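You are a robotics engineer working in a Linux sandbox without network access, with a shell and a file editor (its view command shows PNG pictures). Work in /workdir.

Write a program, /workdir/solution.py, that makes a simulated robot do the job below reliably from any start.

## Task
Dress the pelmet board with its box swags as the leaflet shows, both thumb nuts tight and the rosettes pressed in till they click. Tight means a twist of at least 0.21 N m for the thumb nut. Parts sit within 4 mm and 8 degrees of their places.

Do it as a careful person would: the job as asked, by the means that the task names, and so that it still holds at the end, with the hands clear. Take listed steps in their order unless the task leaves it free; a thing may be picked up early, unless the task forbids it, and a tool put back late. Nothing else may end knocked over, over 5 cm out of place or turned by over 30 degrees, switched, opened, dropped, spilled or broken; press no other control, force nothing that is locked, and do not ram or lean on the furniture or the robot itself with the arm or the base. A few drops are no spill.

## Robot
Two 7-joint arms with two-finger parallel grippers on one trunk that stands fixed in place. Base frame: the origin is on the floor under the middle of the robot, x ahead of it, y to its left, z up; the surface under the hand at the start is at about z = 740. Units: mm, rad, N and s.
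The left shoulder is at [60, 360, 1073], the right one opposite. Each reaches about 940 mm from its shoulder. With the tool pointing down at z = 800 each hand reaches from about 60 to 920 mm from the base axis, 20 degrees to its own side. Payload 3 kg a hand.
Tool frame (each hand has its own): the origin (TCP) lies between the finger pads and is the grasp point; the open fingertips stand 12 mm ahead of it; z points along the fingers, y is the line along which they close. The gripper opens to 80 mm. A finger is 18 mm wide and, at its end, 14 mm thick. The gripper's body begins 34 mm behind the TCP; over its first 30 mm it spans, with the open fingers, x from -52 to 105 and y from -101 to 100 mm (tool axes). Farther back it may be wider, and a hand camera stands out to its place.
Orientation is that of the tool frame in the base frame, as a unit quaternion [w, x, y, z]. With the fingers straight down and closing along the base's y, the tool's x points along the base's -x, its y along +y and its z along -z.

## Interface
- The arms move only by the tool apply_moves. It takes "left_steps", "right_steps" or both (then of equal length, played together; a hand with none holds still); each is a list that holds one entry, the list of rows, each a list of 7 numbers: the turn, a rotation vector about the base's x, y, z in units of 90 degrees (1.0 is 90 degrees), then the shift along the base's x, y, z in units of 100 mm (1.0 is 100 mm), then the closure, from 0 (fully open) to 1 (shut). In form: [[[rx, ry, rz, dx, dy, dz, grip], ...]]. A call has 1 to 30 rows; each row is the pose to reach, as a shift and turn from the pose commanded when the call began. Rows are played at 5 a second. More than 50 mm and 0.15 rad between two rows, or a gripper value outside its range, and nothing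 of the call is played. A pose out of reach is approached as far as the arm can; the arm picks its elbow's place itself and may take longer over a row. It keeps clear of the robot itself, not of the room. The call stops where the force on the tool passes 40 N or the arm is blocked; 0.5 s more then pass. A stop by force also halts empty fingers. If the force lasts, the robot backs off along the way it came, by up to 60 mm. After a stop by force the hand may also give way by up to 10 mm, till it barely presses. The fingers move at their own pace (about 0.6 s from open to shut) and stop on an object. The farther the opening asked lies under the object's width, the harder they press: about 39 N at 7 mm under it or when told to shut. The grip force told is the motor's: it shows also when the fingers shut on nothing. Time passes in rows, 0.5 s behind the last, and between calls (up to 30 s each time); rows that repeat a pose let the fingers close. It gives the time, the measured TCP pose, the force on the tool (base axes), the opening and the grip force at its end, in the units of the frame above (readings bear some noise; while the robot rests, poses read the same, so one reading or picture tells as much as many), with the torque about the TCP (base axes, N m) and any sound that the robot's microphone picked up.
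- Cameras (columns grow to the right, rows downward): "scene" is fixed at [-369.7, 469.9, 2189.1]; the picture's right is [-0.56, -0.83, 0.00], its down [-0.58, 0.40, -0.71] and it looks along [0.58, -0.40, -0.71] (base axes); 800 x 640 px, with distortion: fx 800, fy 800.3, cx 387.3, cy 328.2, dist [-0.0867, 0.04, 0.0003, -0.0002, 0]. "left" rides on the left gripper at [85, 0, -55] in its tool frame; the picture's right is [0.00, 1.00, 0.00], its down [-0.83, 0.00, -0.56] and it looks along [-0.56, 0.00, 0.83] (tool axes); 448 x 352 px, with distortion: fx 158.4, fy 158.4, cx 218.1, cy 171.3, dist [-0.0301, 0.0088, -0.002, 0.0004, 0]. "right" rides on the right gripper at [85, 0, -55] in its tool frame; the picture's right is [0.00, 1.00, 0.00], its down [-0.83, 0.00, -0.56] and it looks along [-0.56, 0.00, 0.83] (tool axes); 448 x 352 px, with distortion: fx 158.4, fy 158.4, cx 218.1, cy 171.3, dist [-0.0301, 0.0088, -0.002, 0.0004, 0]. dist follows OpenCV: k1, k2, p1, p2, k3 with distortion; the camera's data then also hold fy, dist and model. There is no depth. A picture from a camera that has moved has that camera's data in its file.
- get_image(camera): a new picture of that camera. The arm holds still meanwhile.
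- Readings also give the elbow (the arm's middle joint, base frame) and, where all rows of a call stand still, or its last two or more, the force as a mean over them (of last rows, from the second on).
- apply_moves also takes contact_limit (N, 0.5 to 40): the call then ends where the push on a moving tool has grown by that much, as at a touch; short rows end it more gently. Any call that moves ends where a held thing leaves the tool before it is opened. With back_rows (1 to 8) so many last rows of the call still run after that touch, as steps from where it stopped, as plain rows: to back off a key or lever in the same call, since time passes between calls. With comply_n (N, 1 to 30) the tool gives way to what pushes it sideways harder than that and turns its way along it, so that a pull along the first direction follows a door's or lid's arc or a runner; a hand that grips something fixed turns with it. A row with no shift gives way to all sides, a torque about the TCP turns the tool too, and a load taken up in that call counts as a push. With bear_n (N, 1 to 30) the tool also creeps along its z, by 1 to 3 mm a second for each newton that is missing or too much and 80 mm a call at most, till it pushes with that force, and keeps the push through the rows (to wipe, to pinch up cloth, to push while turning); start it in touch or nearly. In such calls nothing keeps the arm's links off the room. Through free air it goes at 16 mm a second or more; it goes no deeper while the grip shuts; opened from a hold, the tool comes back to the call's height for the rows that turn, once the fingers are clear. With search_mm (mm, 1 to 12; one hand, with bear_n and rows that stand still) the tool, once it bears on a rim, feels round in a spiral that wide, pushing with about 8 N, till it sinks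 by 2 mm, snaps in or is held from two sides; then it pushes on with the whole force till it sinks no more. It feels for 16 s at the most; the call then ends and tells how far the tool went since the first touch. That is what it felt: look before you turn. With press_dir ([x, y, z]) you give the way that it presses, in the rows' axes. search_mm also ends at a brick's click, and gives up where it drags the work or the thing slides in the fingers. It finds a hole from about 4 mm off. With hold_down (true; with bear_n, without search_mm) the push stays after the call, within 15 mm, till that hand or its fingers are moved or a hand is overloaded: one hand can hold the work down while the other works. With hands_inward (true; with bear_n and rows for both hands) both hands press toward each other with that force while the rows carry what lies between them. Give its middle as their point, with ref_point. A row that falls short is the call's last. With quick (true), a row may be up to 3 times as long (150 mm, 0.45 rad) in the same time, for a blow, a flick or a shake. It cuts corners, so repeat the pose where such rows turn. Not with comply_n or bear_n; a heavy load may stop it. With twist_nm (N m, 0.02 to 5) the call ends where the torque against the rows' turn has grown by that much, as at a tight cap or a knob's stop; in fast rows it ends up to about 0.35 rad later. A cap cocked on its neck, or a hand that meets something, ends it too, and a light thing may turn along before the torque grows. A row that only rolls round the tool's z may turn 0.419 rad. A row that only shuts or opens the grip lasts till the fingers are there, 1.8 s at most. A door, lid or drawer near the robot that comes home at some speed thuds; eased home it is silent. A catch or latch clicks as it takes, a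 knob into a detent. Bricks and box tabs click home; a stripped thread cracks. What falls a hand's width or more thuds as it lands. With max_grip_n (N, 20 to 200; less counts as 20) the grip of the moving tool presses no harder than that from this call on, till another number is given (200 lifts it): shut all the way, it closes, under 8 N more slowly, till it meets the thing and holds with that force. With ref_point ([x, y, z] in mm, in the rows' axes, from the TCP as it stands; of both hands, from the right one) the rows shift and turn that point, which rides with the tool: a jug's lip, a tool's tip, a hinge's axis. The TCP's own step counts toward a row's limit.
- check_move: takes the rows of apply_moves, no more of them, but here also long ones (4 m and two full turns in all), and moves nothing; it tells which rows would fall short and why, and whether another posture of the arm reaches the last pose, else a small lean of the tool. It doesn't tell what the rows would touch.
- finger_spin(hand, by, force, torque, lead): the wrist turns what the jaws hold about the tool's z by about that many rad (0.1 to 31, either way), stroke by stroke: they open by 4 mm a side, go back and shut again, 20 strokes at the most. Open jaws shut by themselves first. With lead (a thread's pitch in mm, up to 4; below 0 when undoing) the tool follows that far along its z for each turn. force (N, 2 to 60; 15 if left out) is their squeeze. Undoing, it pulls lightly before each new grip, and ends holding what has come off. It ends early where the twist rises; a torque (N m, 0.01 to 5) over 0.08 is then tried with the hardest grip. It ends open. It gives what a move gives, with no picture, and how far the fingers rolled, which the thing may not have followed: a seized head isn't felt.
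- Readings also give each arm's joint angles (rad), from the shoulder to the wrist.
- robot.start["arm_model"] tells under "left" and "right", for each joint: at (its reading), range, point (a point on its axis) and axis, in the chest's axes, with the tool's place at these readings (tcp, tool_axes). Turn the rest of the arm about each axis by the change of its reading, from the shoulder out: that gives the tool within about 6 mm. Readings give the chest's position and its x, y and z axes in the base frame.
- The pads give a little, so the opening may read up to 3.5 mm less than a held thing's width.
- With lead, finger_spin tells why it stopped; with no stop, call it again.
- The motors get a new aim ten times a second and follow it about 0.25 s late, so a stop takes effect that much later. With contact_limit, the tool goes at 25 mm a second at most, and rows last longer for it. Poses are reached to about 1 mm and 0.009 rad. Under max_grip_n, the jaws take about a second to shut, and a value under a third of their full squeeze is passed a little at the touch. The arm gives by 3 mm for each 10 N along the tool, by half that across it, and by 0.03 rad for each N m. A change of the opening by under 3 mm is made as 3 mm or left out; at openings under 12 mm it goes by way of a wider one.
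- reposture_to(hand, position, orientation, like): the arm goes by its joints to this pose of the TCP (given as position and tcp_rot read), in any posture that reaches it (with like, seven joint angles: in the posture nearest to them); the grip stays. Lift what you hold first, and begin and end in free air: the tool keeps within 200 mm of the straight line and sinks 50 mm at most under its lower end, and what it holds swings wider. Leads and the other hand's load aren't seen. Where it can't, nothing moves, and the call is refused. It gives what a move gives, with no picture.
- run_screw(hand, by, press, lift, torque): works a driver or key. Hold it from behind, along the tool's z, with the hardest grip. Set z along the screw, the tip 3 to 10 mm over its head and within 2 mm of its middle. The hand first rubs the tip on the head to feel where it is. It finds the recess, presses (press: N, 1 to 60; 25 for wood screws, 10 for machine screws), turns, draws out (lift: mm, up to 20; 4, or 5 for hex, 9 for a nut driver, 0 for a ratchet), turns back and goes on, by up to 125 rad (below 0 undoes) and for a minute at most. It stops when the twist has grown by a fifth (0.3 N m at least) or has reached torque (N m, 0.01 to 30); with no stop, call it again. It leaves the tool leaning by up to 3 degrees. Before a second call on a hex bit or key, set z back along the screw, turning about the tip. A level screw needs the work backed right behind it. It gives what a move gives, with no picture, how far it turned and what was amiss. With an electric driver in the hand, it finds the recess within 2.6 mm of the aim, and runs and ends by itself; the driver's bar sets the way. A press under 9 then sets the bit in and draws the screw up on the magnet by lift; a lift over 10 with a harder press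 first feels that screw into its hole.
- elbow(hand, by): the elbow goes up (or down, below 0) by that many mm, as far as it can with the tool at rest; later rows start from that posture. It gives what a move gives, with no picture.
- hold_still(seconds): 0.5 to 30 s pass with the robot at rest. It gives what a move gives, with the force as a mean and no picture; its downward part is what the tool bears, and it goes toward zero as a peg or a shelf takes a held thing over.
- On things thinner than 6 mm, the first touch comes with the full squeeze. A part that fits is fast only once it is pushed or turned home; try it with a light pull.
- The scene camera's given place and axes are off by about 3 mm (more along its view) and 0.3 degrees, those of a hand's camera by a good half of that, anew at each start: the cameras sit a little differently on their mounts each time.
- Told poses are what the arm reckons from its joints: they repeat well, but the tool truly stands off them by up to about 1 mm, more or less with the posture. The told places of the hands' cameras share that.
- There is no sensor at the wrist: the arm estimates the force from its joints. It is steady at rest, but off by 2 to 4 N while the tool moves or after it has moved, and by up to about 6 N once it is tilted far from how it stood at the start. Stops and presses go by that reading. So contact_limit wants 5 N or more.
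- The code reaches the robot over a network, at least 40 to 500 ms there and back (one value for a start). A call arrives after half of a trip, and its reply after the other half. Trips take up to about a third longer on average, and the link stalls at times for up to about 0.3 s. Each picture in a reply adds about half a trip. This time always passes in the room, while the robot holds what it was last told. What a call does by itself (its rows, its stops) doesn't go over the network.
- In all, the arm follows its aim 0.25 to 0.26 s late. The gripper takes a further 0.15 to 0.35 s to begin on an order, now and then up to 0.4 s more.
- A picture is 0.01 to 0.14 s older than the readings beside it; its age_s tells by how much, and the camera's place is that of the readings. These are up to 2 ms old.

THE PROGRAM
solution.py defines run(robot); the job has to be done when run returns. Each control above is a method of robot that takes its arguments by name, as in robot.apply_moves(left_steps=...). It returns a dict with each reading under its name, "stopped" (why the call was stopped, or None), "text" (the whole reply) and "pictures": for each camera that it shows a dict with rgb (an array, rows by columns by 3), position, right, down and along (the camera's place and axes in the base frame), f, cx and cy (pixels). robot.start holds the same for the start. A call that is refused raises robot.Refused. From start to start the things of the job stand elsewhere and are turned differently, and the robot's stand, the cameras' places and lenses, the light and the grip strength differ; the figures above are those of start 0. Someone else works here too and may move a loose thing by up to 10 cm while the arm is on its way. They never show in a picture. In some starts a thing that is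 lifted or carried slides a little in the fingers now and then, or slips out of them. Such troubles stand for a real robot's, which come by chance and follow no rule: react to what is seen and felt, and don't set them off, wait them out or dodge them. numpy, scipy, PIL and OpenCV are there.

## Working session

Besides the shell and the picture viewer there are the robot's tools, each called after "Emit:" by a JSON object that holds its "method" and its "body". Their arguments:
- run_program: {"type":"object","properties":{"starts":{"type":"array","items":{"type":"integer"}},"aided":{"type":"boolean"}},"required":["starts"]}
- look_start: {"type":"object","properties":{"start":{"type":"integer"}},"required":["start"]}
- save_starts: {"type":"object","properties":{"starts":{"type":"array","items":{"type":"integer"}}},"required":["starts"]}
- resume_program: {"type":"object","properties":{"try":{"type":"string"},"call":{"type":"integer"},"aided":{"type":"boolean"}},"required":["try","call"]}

Start 0 reads:
clock: 0.0
left_position: [586.5, 300.6, 1166.2]
left_tcp_rot: [0.0, 0.001, 1.0, 0.0]
left_force: [0.0, 0.0, 0.0]
left_ft_torque: [0.0, 0.0, 0.0]
left_opening: 80.0
left_grip_force: 0.0
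left_joint angles: [0.075, -0.103, 0.035, 1.943, 0.003, 1.302, 0.108]
left_elbow: [109.2, 353.0, 1396.0]
right_position: [496.4, -169.4, 1168.3]
right_tcp_rot: [0.0, 0.0, 1.0, 0.0]
right_force: [0.0, 0.0, 0.0]
right_ft_torque: [0.0, 0.0, 0.0]
right_opening: 80.0
right_grip_force: 0.0
right_joint angles: [0.248, -0.271, 0.147, 2.11, 0.04, 1.299, 0.379]
right_elbow: [50.8, -350.0, 1398.9]
chest position: [-0.0, 0.0, 1073.0]
chest axes: [[1.0, -0.0004, 0.0], [0.0004, 1.0, 0.0], [0.0, 0.0, 1.0]]
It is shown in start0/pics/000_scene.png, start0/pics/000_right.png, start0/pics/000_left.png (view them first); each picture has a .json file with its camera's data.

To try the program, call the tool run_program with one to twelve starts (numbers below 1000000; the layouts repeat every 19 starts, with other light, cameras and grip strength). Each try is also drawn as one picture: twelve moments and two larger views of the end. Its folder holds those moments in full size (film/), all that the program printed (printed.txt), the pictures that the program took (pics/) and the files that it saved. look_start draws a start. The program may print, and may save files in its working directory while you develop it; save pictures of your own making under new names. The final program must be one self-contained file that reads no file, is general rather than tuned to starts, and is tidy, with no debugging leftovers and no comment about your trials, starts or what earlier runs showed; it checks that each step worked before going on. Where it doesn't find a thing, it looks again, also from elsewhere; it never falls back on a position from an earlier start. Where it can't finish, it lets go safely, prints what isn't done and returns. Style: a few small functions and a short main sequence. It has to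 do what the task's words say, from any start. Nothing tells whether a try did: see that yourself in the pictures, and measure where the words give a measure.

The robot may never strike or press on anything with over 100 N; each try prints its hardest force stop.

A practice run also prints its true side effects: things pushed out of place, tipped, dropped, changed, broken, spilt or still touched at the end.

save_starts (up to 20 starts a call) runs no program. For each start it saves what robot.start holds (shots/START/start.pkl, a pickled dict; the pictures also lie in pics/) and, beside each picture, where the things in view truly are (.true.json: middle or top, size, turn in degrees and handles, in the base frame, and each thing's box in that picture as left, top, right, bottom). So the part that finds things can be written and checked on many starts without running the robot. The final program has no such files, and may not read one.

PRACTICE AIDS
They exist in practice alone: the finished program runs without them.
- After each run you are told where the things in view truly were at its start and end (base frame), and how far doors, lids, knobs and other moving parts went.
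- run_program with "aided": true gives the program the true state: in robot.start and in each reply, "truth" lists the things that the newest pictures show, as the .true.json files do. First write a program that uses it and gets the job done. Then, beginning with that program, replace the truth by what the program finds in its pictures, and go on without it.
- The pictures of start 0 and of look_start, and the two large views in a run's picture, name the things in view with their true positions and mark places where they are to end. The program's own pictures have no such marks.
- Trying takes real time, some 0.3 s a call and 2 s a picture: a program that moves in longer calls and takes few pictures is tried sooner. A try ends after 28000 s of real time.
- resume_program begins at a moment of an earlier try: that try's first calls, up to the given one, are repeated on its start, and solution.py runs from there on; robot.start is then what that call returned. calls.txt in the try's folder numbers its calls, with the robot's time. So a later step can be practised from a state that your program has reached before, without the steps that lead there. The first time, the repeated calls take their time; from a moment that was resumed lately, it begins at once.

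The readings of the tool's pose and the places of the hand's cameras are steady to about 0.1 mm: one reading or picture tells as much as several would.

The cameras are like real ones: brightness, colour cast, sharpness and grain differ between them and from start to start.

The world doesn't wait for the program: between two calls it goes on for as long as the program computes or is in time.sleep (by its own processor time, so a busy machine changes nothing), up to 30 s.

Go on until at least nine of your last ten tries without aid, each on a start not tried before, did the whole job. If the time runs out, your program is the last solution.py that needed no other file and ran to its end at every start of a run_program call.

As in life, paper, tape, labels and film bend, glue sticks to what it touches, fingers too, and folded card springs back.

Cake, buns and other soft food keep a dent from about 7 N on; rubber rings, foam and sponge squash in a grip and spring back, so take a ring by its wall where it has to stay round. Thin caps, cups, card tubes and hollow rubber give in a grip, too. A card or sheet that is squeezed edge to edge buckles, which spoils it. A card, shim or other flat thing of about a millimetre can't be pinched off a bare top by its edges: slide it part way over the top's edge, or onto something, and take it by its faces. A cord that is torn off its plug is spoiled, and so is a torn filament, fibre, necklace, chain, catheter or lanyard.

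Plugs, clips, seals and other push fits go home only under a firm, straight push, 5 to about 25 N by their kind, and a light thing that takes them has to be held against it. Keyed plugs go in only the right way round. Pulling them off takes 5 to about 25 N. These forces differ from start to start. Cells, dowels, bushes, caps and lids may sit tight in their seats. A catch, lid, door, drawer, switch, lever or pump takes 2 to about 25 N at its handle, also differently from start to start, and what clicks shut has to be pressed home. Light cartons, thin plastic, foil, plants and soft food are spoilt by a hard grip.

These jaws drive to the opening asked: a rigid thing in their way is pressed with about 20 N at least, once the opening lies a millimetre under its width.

```bash
cd /workdir; ls -laR . | head -50; cat start0/pics/*.json; nproc; free -g; python3 --version
```

```text
.:
total 16
drwxr-xr-x  4 agent agent 4096 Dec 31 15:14 .
drwxr-xr-x 22 root  root  4096 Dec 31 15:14 ..
drwxr-xr-x  2 agent agent 4096 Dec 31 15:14 pics
drwxr-xr-x  3 agent agent 4096 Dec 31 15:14 start0

./pics:
total 8
drwxr-xr-x 2 agent agent 4096 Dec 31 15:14 .
drwxr-xr-x 4 agent agent 4096 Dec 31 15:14 ..

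./start0:
total 12
drwxr-xr-x 3 agent agent 4096 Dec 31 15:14 .
drwxr-xr-x 4 agent agent 4096 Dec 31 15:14 ..
drwxr-xr-x 2 agent agent 4096 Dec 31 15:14 pics

./start0/pics:
total 1040
drwxr-xr-x 2 agent agent   4096 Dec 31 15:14 .
drwxr-xr-x 3 agent agent   4096 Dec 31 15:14 ..
-rw-r--r-- 1 agent agent    271 Jan  1  1970 000_left.json
-rw-r--r-- 1 agent agent 213809 Jan  1  1970 000_left.png
-rw-r--r-- 1 agent agent    271 Jan  1  1970 000_right.json
-rw-r--r-- 1 agent agent 207330 Jan  1  1970 000_right.png
-rw-r--r-- 1 agent agent    275 Jan  1  1970 000_scene.json
-rw-r--r-- 1 agent agent 615670 Jan  1  1970 000_scene.png
{"position": [501.6, 300.8, 1220.8], "right": [-0.0014, 1.0, 0.0005], "down": [0.8264, 0.0008, 0.5632], "along": [0.5632, 0.0012, -0.8263], "f": 158.4, "cx": 218.1, "cy": 171.3, "fy": 158.4, "dist": [-0.0301, 0.0088, -0.002, 0.0004, 0], "model": "radial", "age_s": 0.047}{"position": [411.7, -169.2, 1223.6], "right": [-0.0014, 1.0, 0.0003], "down": [0.8267, 0.001, 0.5627], "along": [0.5627, 0.0012, -0.8267], "f": 158.4, "cx": 218.1, "cy": 171.3, "fy": 158.4, "dist": [-0.0301, 0.0088, -0.002, 0.0004, 0], "model": "radial", "age_s": 0.028}{"position": [-369.7, 469.9, 2189.1], "right": [-0.5632, -0.8263, 0.0], "down": [-0.5841, 0.3981, -0.7074], "along": [0.5845, -0.3984, -0.7068], "f": 800.0, "cx": 387.3, "cy": 328.2, "fy": 800.3, "dist": [-0.0867, 0.04, 0.0003, -0.0002, 0], "model": "radial", "age_s": 0.025}2
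               total        used        free      shared  buff/cache   available
Mem:               3           0           3           0           0           3
Swap:              0           0           0
Python 3.13.15
```

View /workdir/start0/pics/000_scene.png

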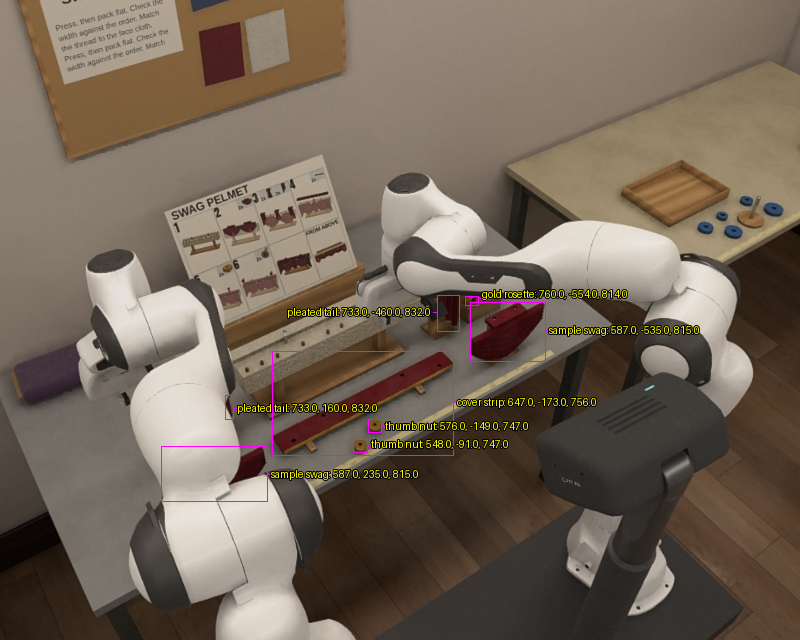

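View /workdir/start0/pics/000_right.png

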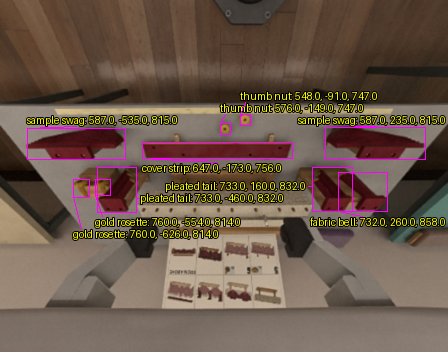

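View /workdir/start0/pics/000_left.png

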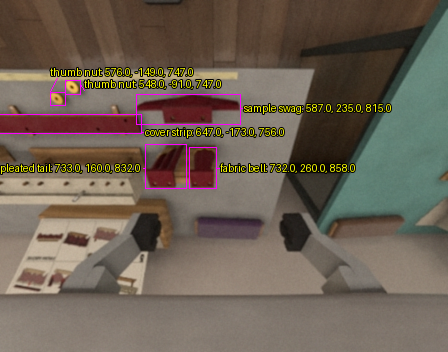

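Emit:
{"method": "save_starts", "body": {"starts": [0,1,2,3,4,5,6,7,8,9,10,11,12,13,14,15,16,17,18]}}

```text
shots/0: start.pkl, pics/000_scene.true.json, pics/000_right.true.json, pics/000_left.true.json
shots/1: start.pkl, pics/000_scene.true.json, pics/000_right.true.json, pics/000_left.true.json
shots/2: start.pkl, pics/000_scene.true.json, pics/000_right.true.json, pics/000_left.true.json
shots/3: start.pkl, pics/000_scene.true.json, pics/000_right.true.json, pics/000_left.true.json
shots/4: start.pkl, pics/000_scene.true.json, pics/000_right.true.json, pics/000_left.true.json
shots/5: start.pkl, pics/000_scene.true.json, pics/000_right.true.json, pics/000_left.true.json
shots/6: start.pkl, pics/000_scene.true.json, pics/000_right.true.json, pics/000_left.true.json
shots/7: start.pkl, pics/000_scene.true.json, pics/000_right.true.json, pics/000_left.true.json
shots/8: start.pkl, pics/000_scene.true.json, pics/000_right.true.json, pics/000_left.true.json
shots/9: start.pkl, pics/000_scene.true.json, pics/000_right.true.json, pics/000_left.true.json
shots/10: start.pkl, pics/000_scene.true.json, pics/000_right.true.json, pics/000_left.true.json
shots/11: start.pkl, pics/000_scene.true.json, pics/000_right.true.json, pics/000_left.true.json
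shots/12: start.pkl, pics/000_scene.true.json, pics/000_right.true.json, pics/000_left.true.json
shots/13: start.pkl, pics/000_scene.true.json, pics/000_right.true.json, pics/000_left.true.json
shots/14: start.pkl, pics/000_scene.true.json, pics/000_right.true.json, pics/000_left.true.json
shots/15: start.pkl, pics/000_scene.true.json, pics/000_right.true.json, pics/000_left.true.json
shots/16: start.pkl, pics/000_scene.true.json, pics/000_right.true.json, pics/000_left.true.json
shots/17: start.pkl, pics/000_scene.true.json, pics/000_right.true.json, pics/000_left.true.json
shots/18: start.pkl, pics/000_scene.true.json, pics/000_right.true.json, pics/000_left.true.json
```

```bash
cd /workdir; ls -R shots | head -40; for f in shots/0/pics/*.true.json; do echo $f; cat $f; echo; done; python3 -c "
import pickle
s=pickle.load(open('shots/0/start.pkl','rb'))
for k,v in s.items():
    if k=='pictures':
        for c,p in v.items(): print(c,{a:(b if a!='rgb' else b.shape) for a,b in p.items()})
    else: print(k,':',v)
"; pip list 2>/dev/null
```

```text
shots:
0
1
10
11
12
13
14
15
16
17
18
2
3
4
5
6
7
8
9

shots/0:
pics
start.pkl

shots/0/pics:
000_left.json
000_left.png
000_left.true.json
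000_right.json
000_right.png
000_right.true.json
000_scene.json
000_scene.png
000_scene.true.json

shots/1:
pics
start.pkl

shots/0/pics/000_left.true.json
{"time_s": 0.0, "things": [{"name": "sample swag", "centre": [587.0, 235.0, 815.0], "size": [222.0, 43.0, 134.0], "yaw": -90.0, "tilt": 0, "foot_top_z": [748.0, 882.0], "box": [136, 94, 240, 124]}, {"name": "sample swag", "centre": [587.0, -535.0, 815.0], "size": [222.0, 43.0, 134.0], "yaw": -90.0, "tilt": 0, "foot_top_z": [748.0, 882.0]}, {"name": "pleated tail", "centre": [733.0, 160.0, 832.0], "size": [64.0, 50.0, 171.0], "yaw": -90.0, "tilt": 0, "foot_top_z": [747.0, 918.0], "box": [145, 144, 186, 188]}, {"name": "pleated tail", "centre": [733.0, -460.0, 832.0], "size": [64.0, 50.0, 171.0], "yaw": -90.0, "tilt": 0, "foot_top_z": [747.0, 918.0]}, {"name": "fabric bell", "centre": [732.0, 260.0, 858.0], "size": [64.0, 53.0, 119.0], "yaw": -90.0, "tilt": 0, "foot_top_z": [799.0, 918.0], "box": [189, 147, 216, 188]}, {"name": "cover strip", "centre": [647.0, -173.0, 756.0], "size": [472.0, 52.0, 12.0], "yaw": -90.0, "tilt": 0, "foot_top_z": [750.0, 762.0], "box": [-17, 114, 141, 133]}, {"name": "thumb nut", "centre": [576.0, -149.0, 747.0], "size": [30.0, 30.0, 15.0], "yaw": -62.0, "tilt": 0, "foot_top_z": [740.0, 755.0], "box": [50, 92, 65, 105]}, {"name": "gold rosette", "centre": [760.0, -554.0, 814.0], "size": [44.0, 63.0, 44.0], "yaw": -90.0, "tilt": 1, "foot_top_z": [792.0, 837.0]}, {"name": "thumb nut", "centre": [548.0, -91.0, 747.0], "size": [30.0, 30.0, 15.0], "yaw": -84.0, "tilt": 0, "foot_top_z": [740.0, 755.0], "box": [65, 80, 80, 94]}, {"name": "gold rosette", "centre": [760.0, -626.0, 814.0], "size": [44.0, 63.0, 44.0], "yaw": -90.0, "tilt": 1, "foot_top_z": [792.0, 837.0]}]}
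shots/0/pics/000_right.true.json
{"time_s": 0.0, "things": [{"name": "sample swag", "centre": [587.0, 235.0, 815.0], "size": [222.0, 43.0, 134.0], "yaw": -90.0, "tilt": 0, "foot_top_z": [748.0, 882.0], "box": [325, 127, 425, 159]}, {"name": "sample swag", "centre": [587.0, -535.0, 815.0], "size": [222.0, 43.0, 134.0], "yaw": -90.0, "tilt": 0, "foot_top_z": [748.0, 882.0], "box": [27, 128, 125, 159]}, {"name": "pleated tail", "centre": [733.0, 160.0, 832.0], "size": [64.0, 50.0, 171.0], "yaw": -90.0, "tilt": 0, "foot_top_z": [747.0, 918.0], "box": [312, 167, 352, 211]}, {"name": "pleated tail", "centre": [733.0, -460.0, 832.0], "size": [64.0, 50.0, 171.0], "yaw": -90.0, "tilt": 0, "foot_top_z": [747.0, 918.0], "box": [97, 167, 136, 212]}, {"name": "fabric bell", "centre": [732.0, 260.0, 858.0], "size": [64.0, 53.0, 119.0], "yaw": -90.0, "tilt": 0, "foot_top_z": [799.0, 918.0], "box": [338, 172, 387, 211]}, {"name": "cover strip", "centre": [647.0, -173.0, 756.0], "size": [472.0, 52.0, 12.0], "yaw": -90.0, "tilt": 0, "foot_top_z": [750.0, 762.0], "box": [142, 142, 292, 158]}, {"name": "thumb nut", "centre": [576.0, -149.0, 747.0], "size": [30.0, 30.0, 15.0], "yaw": -62.0, "tilt": 0, "foot_top_z": [740.0, 755.0], "box": [220, 123, 230, 134]}, {"name": "gold rosette", "centre": [760.0, -554.0, 814.0], "size": [44.0, 63.0, 44.0], "yaw": -90.0, "tilt": 1, "foot_top_z": [792.0, 837.0], "box": [95, 179, 110, 195]}, {"name": "thumb nut", "centre": [548.0, -91.0, 747.0], "size": [30.0, 30.0, 15.0], "yaw": -84.0, "tilt": 0, "foot_top_z": [740.0, 755.0], "box": [240, 114, 250, 125]}, {"name": "gold rosette", "centre": [760.0, -626.0, 814.0], "size": [44.0, 63.0, 44.0], "yaw": -90.0, "tilt": 1, "foot_top_z": [792.0, 837.0], "box": [73, 179, 89, 197]}]}
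shots/0/pics/000_scene.true.json
{"time_s": 0.0, "things": [{"name": "sample swag", "centre": [587.0, 235.0, 815.0], "size": [222.0, 43.0, 134.0], "yaw": -90.0, "tilt": 0, "foot_top_z": [748.0, 882.0], "box": [161, 446, 267, 501]}, {"name": "sample swag", "centre": [587.0, -535.0, 815.0], "size": [222.0, 43.0, 134.0], "yaw": -90.0, "tilt": 0, "foot_top_z": [748.0, 882.0], "box": [470, 302, 545, 361]}, {"name": "pleated tail", "centre": [733.0, 160.0, 832.0], "size": [64.0, 50.0, 171.0], "yaw": -90.0, "tilt": 0, "foot_top_z": [747.0, 918.0], "box": [225, 395, 233, 419]}, {"name": "pleated tail", "centre": [733.0, -460.0, 832.0], "size": [64.0, 50.0, 171.0], "yaw": -90.0, "tilt": 0, "foot_top_z": [747.0, 918.0], "box": [437, 295, 459, 331]}, {"name": "fabric bell", "centre": [732.0, 260.0, 858.0], "size": [64.0, 53.0, 119.0], "yaw": -90.0, "tilt": 0, "foot_top_z": [799.0, 918.0]}, {"name": "cover strip", "centre": [647.0, -173.0, 756.0], "size": [472.0, 52.0, 12.0], "yaw": -90.0, "tilt": 0, "foot_top_z": [750.0, 762.0], "box": [272, 351, 453, 455]}, {"name": "thumb nut", "centre": [576.0, -149.0, 747.0], "size": [30.0, 30.0, 15.0], "yaw": -62.0, "tilt": 0, "foot_top_z": [740.0, 755.0], "box": [368, 419, 381, 432]}, {"name": "gold rosette", "centre": [760.0, -554.0, 814.0], "size": [44.0, 63.0, 44.0], "yaw": -90.0, "tilt": 1, "foot_top_z": [792.0, 837.0], "box": [465, 296, 478, 305]}, {"name": "thumb nut", "centre": [548.0, -91.0, 747.0], "size": [30.0, 30.0, 15.0], "yaw": -84.0, "tilt": 0, "foot_top_z": [740.0, 755.0], "box": [353, 439, 367, 452]}, {"name": "gold rosette", "centre": [760.0, -626.0, 814.0], "size": [44.0, 63.0, 44.0], "yaw": -90.0, "tilt": 1, "foot_top_z": [792.0, 837.0]}]}
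stopped : None
text : clock: 0.0
left_position: [586.5, 300.6, 1166.2]
left_tcp_rot: [0.0, 0.001, 1.0, 0.0]
left_force: [0.0, 0.0, 0.0]
left_ft_torque: [0.0, 0.0, 0.0]
left_opening: 80.0
left_grip_force: 0.0
left_joint angles: [0.075, -0.103, 0.035, 1.943, 0.003, 1.302, 0.108]
left_elbow: [109.2, 353.0, 1396.0]
right_position: [496.4, -169.4, 1168.3]
right_tcp_rot: [0.0, 0.0, 1.0, 0.0]
right_force: [0.0, 0.0, 0.0]
right_ft_torque: [0.0, 0.0, 0.0]
right_opening: 80.0
right_grip_force: 0.0
right_joint angles: [0.248, -0.271, 0.147, 2.11, 0.04, 1.299, 0.379]
right_elbow: [50.8, -350.0, 1398.9]
chest position: [-0.0, 0.0, 1073.0]
chest axes: [[1.0, -0.0004, 0.0], [0.0004, 1.0, 0.0], [0.0, 0.0, 1.0]]
clock : 0.0
left_position : [586.5, 300.6, 1166.2]
left_tcp_rot : [0.0, 0.001, 1.0, 0.0]
left_force : [0.0, 0.0, 0.0]
left_ft_torque : [0.0, 0.0, 0.0]
left_opening : 80.0
left_grip_force : 0.0
left_joint angles : [0.075, -0.103, 0.035, 1.943, 0.003, 1.302, 0.108]
left_elbow : [109.2, 353.0, 1396.0]
right_position : [496.4, -169.4, 1168.3]
right_tcp_rot : [0.0, 0.0, 1.0, 0.0]
right_force : [0.0, 0.0, 0.0]
right_ft_torque : [0.0, 0.0, 0.0]
right_opening : 80.0
right_grip_force : 0.0
right_joint angles : [0.248, -0.271, 0.147, 2.11, 0.04, 1.299, 0.379]
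right_elbow : [50.8, -350.0, 1398.9]
chest position : [-0.0, 0.0, 1073.0]
chest axes : [[1.0, -0.0004, 0.0], [0.0004, 1.0, 0.0], [0.0, 0.0, 1.0]]
scene {'position': array([-369.7,  469.9, 2189.1]), 'right': array([-0.5632, -0.8263,  0.    ]), 'down': array([-0.5841,  0.3981, -0.7074]), 'along': array([ 0.5845, -0.3984, -0.7068]), 'f': 800.0, 'cx': 387.3, 'cy': 328.2, 'fy': 800.3, 'dist': array([-0.0867,  0.04  ,  0.0003, -0.0002,  0.    ]), 'model': 'radial', 'age_s': 0.025, 'rgb': (640, 800, 3)}
right {'position': array([ 411.7, -169.2, 1223.6]), 'right': array([-1.4e-03,  1.0e+00,  3.0e-04]), 'down': array([0.8267, 0.001 , 0.5627]), 'along': array([ 0.5627,  0.0012, -0.8267]), 'f': 158.4, 'cx': 218.1, 'cy': 171.3, 'fy': 158.4, 'dist': array([-0.0301,  0.0088, -0.002 ,  0.0004,  0.    ]), 'model': 'radial', 'age_s': 0.028, 'rgb': (352, 448, 3)}
left {'position': array([ 501.6,  300.8, 1220.8]), 'right': array([-1.4e-03,  1.0e+00,  5.0e-04]), 'down': array([8.264e-01, 8.000e-04, 5.632e-01]), 'along': array([ 0.5632,  0.0012, -0.8263]), 'f': 158.4, 'cx': 218.1, 'cy': 171.3, 'fy': 158.4, 'dist': array([-0.0301,  0.0088, -0.002 ,  0.0004,  0.    ]), 'model': 'radial', 'age_s': 0.047, 'rgb': (352, 448, 3)}
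arm_model : {'left': {'at': [0.07505, -0.10315, 0.03526, 1.9429, 0.00367, 1.30149, 0.10856], 'range': [[-2.86234, 2.86234], [-1.72788, 1.72788], [-2.86234, 2.86234], [0.10472, 3.03687], [-2.86234, 2.86234], [-0.57596, 3.12414], [-3.64774, 2.07694]], 'point': [[60.0, 360.0, 0.0], [60.0, 360.0, 0.0], [27.6, 362.4, 314.3], [109.1, 353.4, 322.8], [498.9, 310.4, 300.3], [498.9, 310.4, 300.3], [586.4, 300.8, 193.3]], 'axis': [[0.0, 0.0, -1.0], [0.0749, 0.9972, 0.0], [0.1027, -0.0077, -0.9947], [0.1099, 0.9939, 0.0036], [-0.9583, 0.105, 0.2658], [0.1089, 0.9941, 0.0], [-0.0003, 0.0, 1.0]], 'slides': [False, False, False, False, False, False, False], 'tcp': [586.4, 300.8, 93.3], 'tool_axes': [[-1.0, 0.0006, -0.0003], [0.0006, 1.0, 0.0], [0.0003, 0.0, -1.0]]}, 'right': {'at': [0.24853, -0.27, 0.14608, 2.11028, 0.04032, 1.29887, 0.37891], 'range': [[-2.86234, 2.86234], [-1.72788, 1.72788], [-2.86234, 2.86234], [0.10472, 3.03687], [-2.86234, 2.86234], [-0.57596, 3.12414], [-3.64774, 2.07694]], 'point': [[60.0, -360.0, 0.0], [60.0, -360.0, 0.0], [-21.7, -380.7, 304.6], [51.6, -349.7, 326.3], [414.6, -201.7, 302.5], [414.6, -201.7, 302.5], [496.4, -169.2, 195.5]], 'axis': [[0.0, 0.0, 1.0], [-0.246, 0.9693, 0.0], [-0.2585, -0.0656, 0.9638], [-0.3794, 0.9244, -0.0388], [0.895, 0.3561, -0.2688], [-0.3697, 0.9292, 0.0], [-0.0002, -0.0001, -1.0]], 'slides': [False, False, False, False, False, False, False], 'tcp': [496.4, -169.2, 95.5], 'tool_axes': [[-1.0, 0.0003, 0.0002], [0.0003, 1.0, -0.0001], [-0.0002, -0.0001, -1.0]]}}
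```

```bash
cd /workdir; python3 -c "
import json,pickle,glob
for i in range(19):
    s=pickle.load(open(f'shots/{i}/start.pkl','rb'))
    print('---',i,s['left_position'],s['right_position'],s['chest position'],s['chest axes'][0], s['scene']['position'])
    seen={}
    for c in ['left','right','scene']:
        for t in json.load(open(f'shots/{i}/pics/000_{c}.true.json'))['things']:
            seen[(t['name'],tuple(t['centre']))]=t
    for k in sorted(seen):
        t=seen[k]; print('   ',t['name'],t['centre'],t['size'],t['yaw'],t['tilt'],t['foot_top_z'], {a:b for a,b in t.items() if a not in ('name','centre','size','yaw','tilt','foot_top_z','box')} or '')
"; python3 -c "
import numpy,scipy,cv2,PIL; print(numpy.__version__,scipy.__version__,cv2.__version__,PIL.__version__)
import matplotlib"
```

```text
2.3.5 1.16.1 4.12.0 12.3.0Traceback (most recent call last):
  File "<string>", line 5, in <module>
    print('---',i,s['left_position'],s['right_position'],s['chest position'],s['chest axes'][0], s['scene']['position'])
                                                                                                 ~^^^^^^^^^
KeyError: 'scene'
Traceback (most recent call last):
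  File "<string>", line 3, in <module>
    import matplotlib
ModuleNotFoundError: No module named 'matplotlib'
```

```bash
cd /workdir; mkdir -p view; python3 -c "
from PIL import Image
im=Image.open('shots/0/pics/000_scene.png').crop((150,140,400,340)).resize((1250,1000),Image.LANCZOS); im.save('view/a.png')
"
```

```text
(no output)
```

View /workdir/view/a.png

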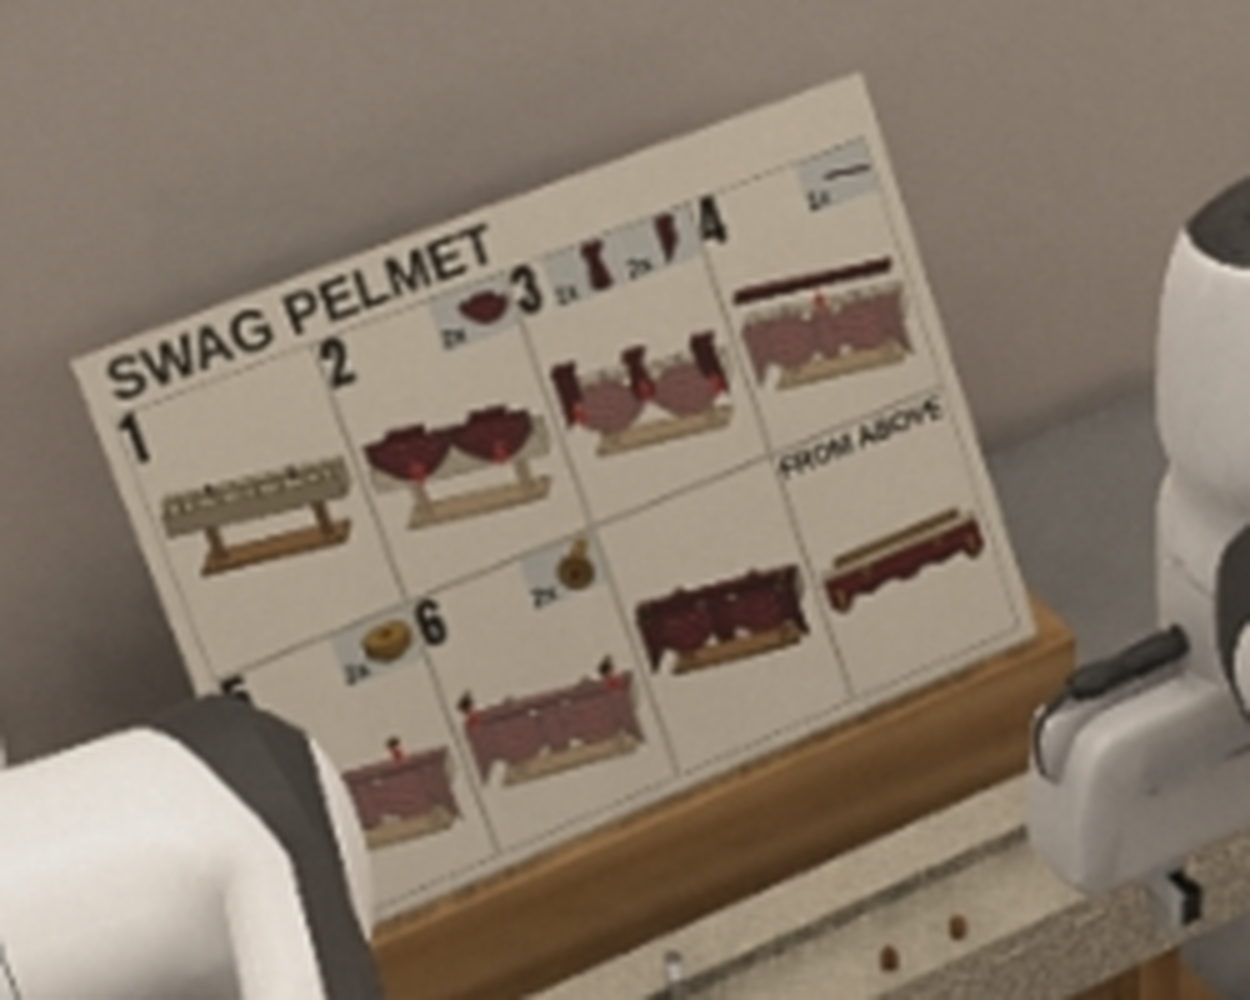

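```bash
cd /workdir; python3 -c "
import json,pickle,glob
for i in range(19):
    s=pickle.load(open(f'shots/{i}/start.pkl','rb'))
    print('---',i,s['left_position'],s['right_position'],s['chest position'],s['chest axes'][0], s['pictures']['scene']['position'])
    seen={}
    for c in ['left','right','scene']:
        for t in json.load(open(f'shots/{i}/pics/000_{c}.true.json'))['things']:
            seen[(t['name'],tuple(t['centre']))]=t
    for k in sorted(seen):
        t=seen[k]; print('   ',t['name'][-5:],[int(x) for x in t['centre']],[int(x) for x in t['size']] if i<3 else '',int(t['yaw']),t['tilt'] or '', {a:b for a,b in t.items() if a not in ('name','centre','size','yaw','tilt','foot_top_z','box')} or '',end=';')
    print()
"
python3 -c "
from PIL import Image
W=Image.new('RGB',(448*4,352*5))
for i in range(19):
    W.paste(Image.open(f'shots/{i}/pics/000_right.png'),(448*(i%4),352*(i//4)))
W.save('view/a.png')
"
```

```text
--- 0 [586.5, 300.6, 1166.2] [496.4, -169.4, 1168.3] [-0.0, 0.0, 1073.0] [1.0, -0.0004, 0.0] [-369.7  469.9 2189.1]
    strip [647, -173, 756] [472, 52, 12] -90  ;     bell [732, 260, 858] [64, 53, 119] -90  ;    sette [760, -626, 814] [44, 63, 44] -90 1 ;    sette [760, -554, 814] [44, 63, 44] -90 1 ;     tail [733, -460, 832] [64, 50, 171] -90  ;     tail [733, 160, 832] [64, 50, 171] -90  ;     swag [587, -535, 815] [222, 43, 134] -90  ;     swag [587, 235, 815] [222, 43, 134] -90  ;    b nut [548, -91, 747] [30, 30, 15] -84  ;    b nut [576, -149, 747] [30, 30, 15] -62  ;
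--- 1 [526.8, 240.3, 1223.4] [590.5, -203.5, 1208.0] [-0.0, 0.0, 1073.1] [1.0, -0.0004, 0.0] [ -78.1  -13.1 1529. ]
    strip [665, -131, 756] [472, 52, 12] -95  ;     bell [732, 260, 858] [64, 53, 119] -90  ;    sette [760, -626, 814] [44, 63, 44] -90 1 ;    sette [760, -554, 814] [44, 63, 44] -90 1 ;     tail [733, -460, 832] [64, 50, 171] -90  ;     tail [733, 160, 832] [64, 50, 171] -90  ;     swag [587, -535, 815] [222, 43, 134] -90  ;     swag [587, 235, 815] [222, 43, 134] -90  ;    b nut [560, -51, 747] [30, 30, 15] -120  ;    b nut [583, -154, 747] [30, 30, 15] -87  ;
--- 2 [597.4, 211.5, 1221.8] [644.3, -200.0, 1120.3] [-0.0, -0.0, 1073.0] [1.0, 0.0, 0.0] [-369.  1828.3 2013.3]
    strip [650, -170, 756] [472, 52, 12] -90  ;     bell [732, 260, 858] [64, 53, 119] -90  ;    sette [761, -626, 814] [44, 63, 44] -90 1 ;    sette [761, -554, 814] [44, 63, 44] -90 1 ;     tail [733, -460, 832] [64, 50, 171] -90  ;     tail [733, 160, 832] [64, 50, 171] -90  ;     swag [587, -535, 815] [222, 43, 134] -90  ;     swag [587, 235, 815] [222, 43, 134] -90  ;    b nut [573, -209, 747] [30, 30, 15] -102  ;    b nut [586, -142, 747] [30, 30, 15] -96  ;
--- 3 [520.3, 287.1, 1145.9] [556.9, -216.9, 1220.4] [-0.0, -0.1, 1073.1] [1.0, -0.0004, 0.0] [ -81.2   -4.6 1520.2]
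    strip [657, -127, 756]  -90  ;     bell [732, 260, 858]  -90  ;    sette [760, -626, 814]  -90 1 ;    sette [760, -554, 814]  -90 1 ;     tail [733, -460, 832]  -90  ;     tail [733, 160, 832]  -90  ;     swag [587, -535, 815]  -90  ;     swag [587, 235, 815]  -90  ;    b nut [569, -102, 747]  -119  ;    b nut [576, -159, 747]  -100  ;
--- 4 [571.5, 274.9, 1226.7] [624.0, -208.9, 1172.8] [-0.0, -0.1, 1072.9] [1.0, -0.0004, 0.0] [-1151.1  2257.2  2090.8]
    strip [667, -142, 756]  -99  ;     bell [732, 260, 858]  -90  ;    sette [760, -626, 814]  -90 1 ;    sette [760, -554, 814]  -90 1 ;     tail [733, -460, 832]  -90  ;     tail [733, 160, 832]  -90  ;     swag [587, -535, 815]  -90  ;     swag [587, 235, 815]  -90  ;    b nut [551, -140, 747]  -95  ;    b nut [555, -64, 747]  -104  ;
--- 5 [564.7, 266.7, 1179.6] [512.7, -200.7, 1126.6] [-0.3, 0.1, 1072.9] [1.0, -0.0004, 0.0] [ -80.2   -3.5 1522.1]
    strip [641, -157, 756]  -87  ;     bell [732, 260, 858]  -90  ;    sette [760, -626, 814]  -90 1 ;    sette [760, -554, 814]  -90 1 ;     tail [733, -460, 832]  -90  ;     tail [733, 160, 832]  -90  ;     swag [587, -535, 815]  -90  ;     swag [587, 235, 815]  -90  ;    b nut [552, -173, 747]  -115  ;    b nut [552, -100, 747]  -100  ;
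--- 6 [563.3, 335.3, 1166.5] [606.8, -197.2, 1224.0] [0.2, -0.0, 1072.9] [1.0, -0.0004, 0.0] [-1143.2   307.8  1882.8]
    strip [679, -151, 756]  -88  ;     bell [732, 260, 858]  -90  ;    sette [760, -626, 814]  -90 1 ;    sette [760, -554, 814]  -90 1 ;     tail [733, -460, 832]  -90  ;     tail [733, 160, 832]  -90  ;     swag [587, -535, 815]  -90  ;     swag [587, 235, 815]  -90  ;    b nut [558, -123, 747]  -122  ;    b nut [561, -233, 747]  -81  ;
--- 7 [551.3, 325.4, 1152.1] [659.2, -178.7, 1118.2] [0.0, -0.1, 1073.1] [1.0, -0.0004, 0.0] [ -60.1  532.3 2196.8]
    strip [650, -135, 756]  -86  ;     bell [732, 260, 858]  -90  ;    sette [760, -626, 814]  -90 1 ;    sette [760, -554, 814]  -90 1 ;    aflet [1068, -148, 973]  -90  ;     tail [733, -460, 832]  -90  ;     tail [733, 160, 832]  -90  ;     swag [587, -535, 815]  -90  ;     swag [587, 235, 815]  -90  ;    b nut [550, -140, 747]  -80  ;    b nut [554, -52, 747]  -74  ;
--- 8 [604.2, 246.2, 1210.0] [605.9, -176.8, 1122.7] [0.1, 0.0, 1073.0] [1.0, -0.0004, 0.0] [ -30.3 1424.5 1713.7]
    strip [645, -171, 756]  -91  ;     bell [732, 260, 858]  -90  ;    sette [760, -626, 814]  -90 1 ;    sette [760, -554, 814]  -90 1 ;     tail [733, -460, 832]  -90  ;     tail [733, 160, 832]  -90  ;     swag [587, -535, 815]  -90  ;     swag [587, 235, 815]  -90  ;    b nut [556, -189, 747]  -74  ;    b nut [560, -121, 747]  -105  ;
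--- 9 [631.1, 266.3, 1171.3] [501.6, -198.4, 1225.5] [0.1, 0.0, 1072.9] [1.0, 0.0, 0.0] [-8.0900e+01 -8.0000e-01  1.5205e+03]
    strip [685, -147, 756]  -89  ;     bell [732, 260, 858]  -90  ;    sette [761, -626, 814]  -90 1 ;    sette [761, -554, 814]  -90 1 ;     tail [733, -460, 832]  -90  ;     tail [733, 160, 832]  -90  ;     swag [587, -535, 815]  -90  ;     swag [587, 235, 815]  -90  ;    b nut [598, -89, 747]  -63  ;    b nut [617, -241, 747]  -79  ;
--- 10 [633.9, 234.4, 1214.4] [535.8, -178.1, 1177.9] [-0.1, -0.1, 1073.0] [1.0, -0.0004, 0.0] [-8.0700e+01 -1.4000e+00  1.5206e+03]
    strip [641, -142, 756]  -89  ;     bell [732, 260, 858]  -90  ;    sette [760, -626, 814]  -90 1 ;    sette [760, -554, 814]  -90 1 ;     tail [733, -460, 832]  -90  ;     tail [733, 160, 832]  -90  ;     swag [587, -535, 815]  -90  ;     swag [587, 235, 815]  -90  ;    b nut [546, -117, 747]  -81  ;    b nut [577, -243, 747]  -85  ;
--- 11 [500.1, 225.5, 1205.5] [582.5, -186.3, 1213.7] [-0.2, 0.2, 1072.8] [1.0, -0.0004, 0.0] [ -80.5   -5.9 1521.5]
    strip [654, -150, 756]  -96  ;     bell [732, 260, 858]  -90  ;    sette [760, -626, 814]  -90 1 ;    sette [760, -554, 814]  -90 1 ;     tail [733, -460, 832]  -90  ;     tail [733, 160, 832]  -90  ;     swag [587, -535, 815]  -90  ;     swag [587, 235, 815]  -90  ;    b nut [546, -242, 747]  -93  ;    b nut [549, -105, 747]  -70  ;
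--- 12 [556.6, 237.7, 1200.5] [484.7, -223.9, 1161.5] [0.0, 0.3, 1073.1] [1.0, -0.0004, 0.0] [ -79.7   -7.5 1523.4]
    strip [676, -141, 756]  -94  ;     bell [732, 260, 858]  -90  ;    sette [760, -626, 814]  -90 1 ;    sette [760, -554, 814]  -90 1 ;     tail [733, -460, 832]  -90  ;     tail [733, 160, 832]  -90  ;     swag [587, -535, 815]  -90  ;     swag [587, 235, 815]  -90  ;    b nut [550, -263, 747]  -116  ;    b nut [555, -13, 747]  -107  ;
--- 13 [520.2, 241.2, 1145.7] [610.7, -261.5, 1180.2] [0.2, -0.0, 1073.0] [1.0, 0.0, 0.0] [ -80.5   -4.7 1521.5]
    strip [650, -132, 756]  -90  ;     bell [732, 260, 858]  -90  ;    sette [761, -626, 814]  -90 1 ;    sette [761, -554, 814]  -90 1 ;     tail [733, -460, 832]  -90  ;     tail [733, 160, 832]  -90  ;     swag [587, -535, 815]  -90  ;     swag [587, 235, 815]  -90  ;    b nut [558, -250, 747]  -93  ;    b nut [562, -8, 747]  -110  ;
--- 14 [606.1, 330.7, 1137.3] [519.4, -136.8, 1150.8] [0.0, 0.1, 1073.0] [1.0, 0.0, 0.0] [-8.1200e+01 -6.0000e-01  1.5197e+03]
    strip [656, -137, 756]  -92  ;     bell [732, 260, 858]  -90  ;    sette [761, -626, 814]  -90 1 ;    sette [761, -554, 814]  -90 1 ;     tail [733, -460, 832]  -90  ;     tail [733, 160, 832]  -90  ;     swag [587, -535, 815]  -90  ;     swag [587, 235, 815]  -90  ;    b nut [550, -16, 747]  -109  ;    b nut [559, -253, 747]  -112  ;
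--- 15 [532.0, -76.1, 1193.0] [68.8, -779.8, 1206.2] [0.1, 0.1, 1072.9] [1.0, 0.0, 0.0] [ 606.5 2504.4 2074.2]
    strip [365, -569, 756]  -137  ;     bell [701, -334, 858]  -135  ;    sette [95, -980, 814]  -135 1 ;    sette [146, -930, 814]  -135 1 ;     tail [193, -844, 832]  -135  ;     tail [632, -405, 832]  -135  ;     swag [37, -793, 815]  -135  ;     swag [581, -249, 815]  -135  ;    b nut [244, -556, 747]  -119  ;    b nut [324, -480, 747]  -151  ;
--- 16 [537.0, 204.3, 1172.3] [596.4, -262.0, 1171.6] [-0.0, 0.1, 1072.9] [1.0, 0.0, 0.0] [-241.  1356.5 1911.8]
    strip [674, -169, 756]  -86  ;     bell [732, 260, 858]  -90  ;    sette [761, -626, 814]  -90 1 ;    sette [761, -554, 814]  -90 1 ;     tail [733, -460, 832]  -90  ;     tail [733, 160, 832]  -90  ;     swag [587, -535, 815]  -90  ;     swag [587, 235, 815]  -90  ;    b nut [548, -76, 747]  -82  ;    b nut [563, -249, 747]  -107  ;
--- 17 [525.6, 247.4, 1178.3] [507.3, -200.8, 1218.3] [0.1, -0.0, 1072.8] [1.0, -0.0004, 0.0] [  56.8  947.6 2085.7]
    strip [646, -141, 756]  -86  ;     bell [732, 260, 858]  -90  ;    sette [760, -626, 814]  -90 1 ;    sette [760, -554, 814]  -90 1 ;     tail [733, -460, 832]  -90  ;     tail [733, 160, 832]  -90  ;     swag [587, -535, 815]  -90  ;     swag [587, 235, 815]  -90  ;    b nut [543, -99, 747]  -86  ;    b nut [548, -214, 747]  -82  ;
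--- 18 [573.6, 217.0, 1185.1] [552.4, -186.5, 1172.4] [0.1, 0.1, 1073.1] [1.0, -0.0004, 0.0] [ -88.  1377.7 1922.4]
    strip [656, -150, 756]  -88  ;     bell [732, 260, 858]  -90  ;    sette [760, -626, 814]  -90 1 ;    sette [760, -554, 814]  -90 1 ;     tail [733, -460, 832]  -90  ;     tail [733, 160, 832]  -90  ;     swag [587, -535, 815]  -90  ;     swag [587, 235, 815]  -90  ;    b nut [546, -185, 747]  -79  ;    b nut [566, -109, 747]  -114  ;
```

View /workdir/view/a.png

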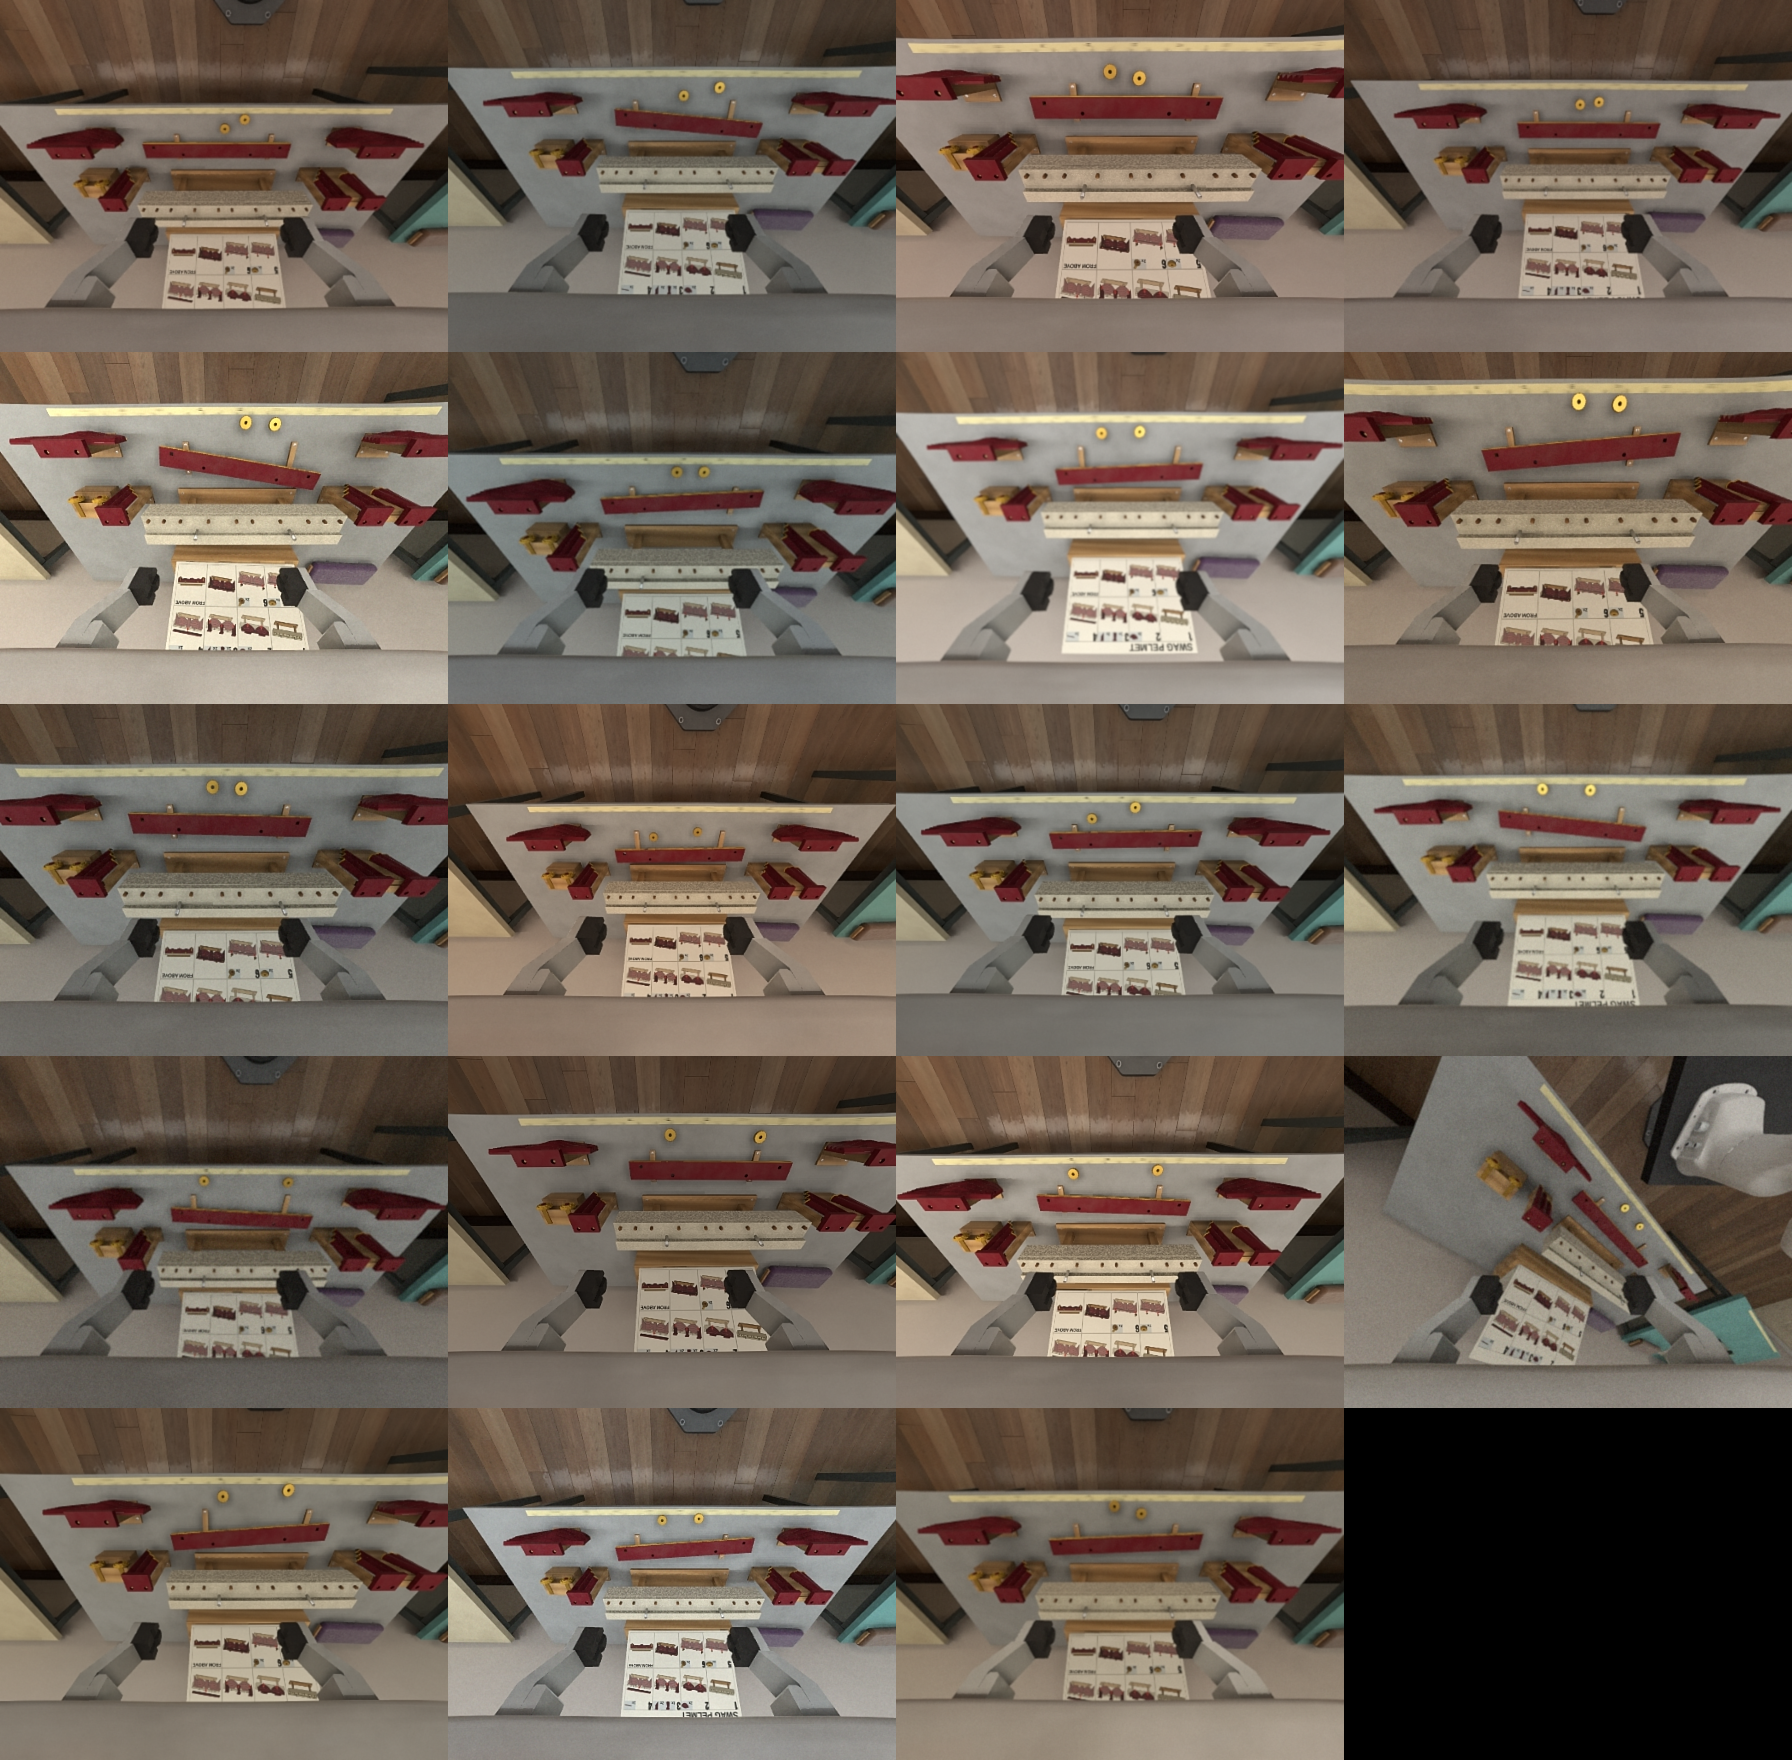

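Emit:
{"method": "look_start", "body": {"start": 15}}

```text
clock: 0.0
left_position: [532.0, -76.1, 1193.0]
left_tcp_rot: [0.001, 0.0, 1.0, 0.0]
left_force: [0.0, 0.0, 0.0]
left_ft_torque: [0.0, 0.0, 0.0]
left_opening: 80.0
left_grip_force: 0.1
left_joint angles: [0.684, 0.271, 0.075, 1.398, -0.021, 1.471, 0.757]
left_elbow: [183.0, 252.1, 1355.0]
right_position: [68.8, -779.8, 1206.2]
right_tcp_rot: [0.0, 0.0, 1.0, 0.0]
right_force: [0.0, 0.0, 0.0]
right_ft_torque: [0.0, 0.0, 0.0]
right_opening: 80.0
right_grip_force: 0.0
right_joint angles: [-1.428, -0.443, -0.098, 2.175, -0.042, 1.408, -1.51]
right_elbow: [42.9, -300.0, 1394.1]
chest position: [0.1, 0.1, 1072.9]
chest axes: [[1.0, 0.0, 0.0], [0.0, 1.0, 0.0], [0.0, 0.0, 1.0]]
pictures: runs/002_start15/pics/000_scene.png, runs/002_start15/pics/000_right.png, runs/002_start15/pics/000_left.png
```

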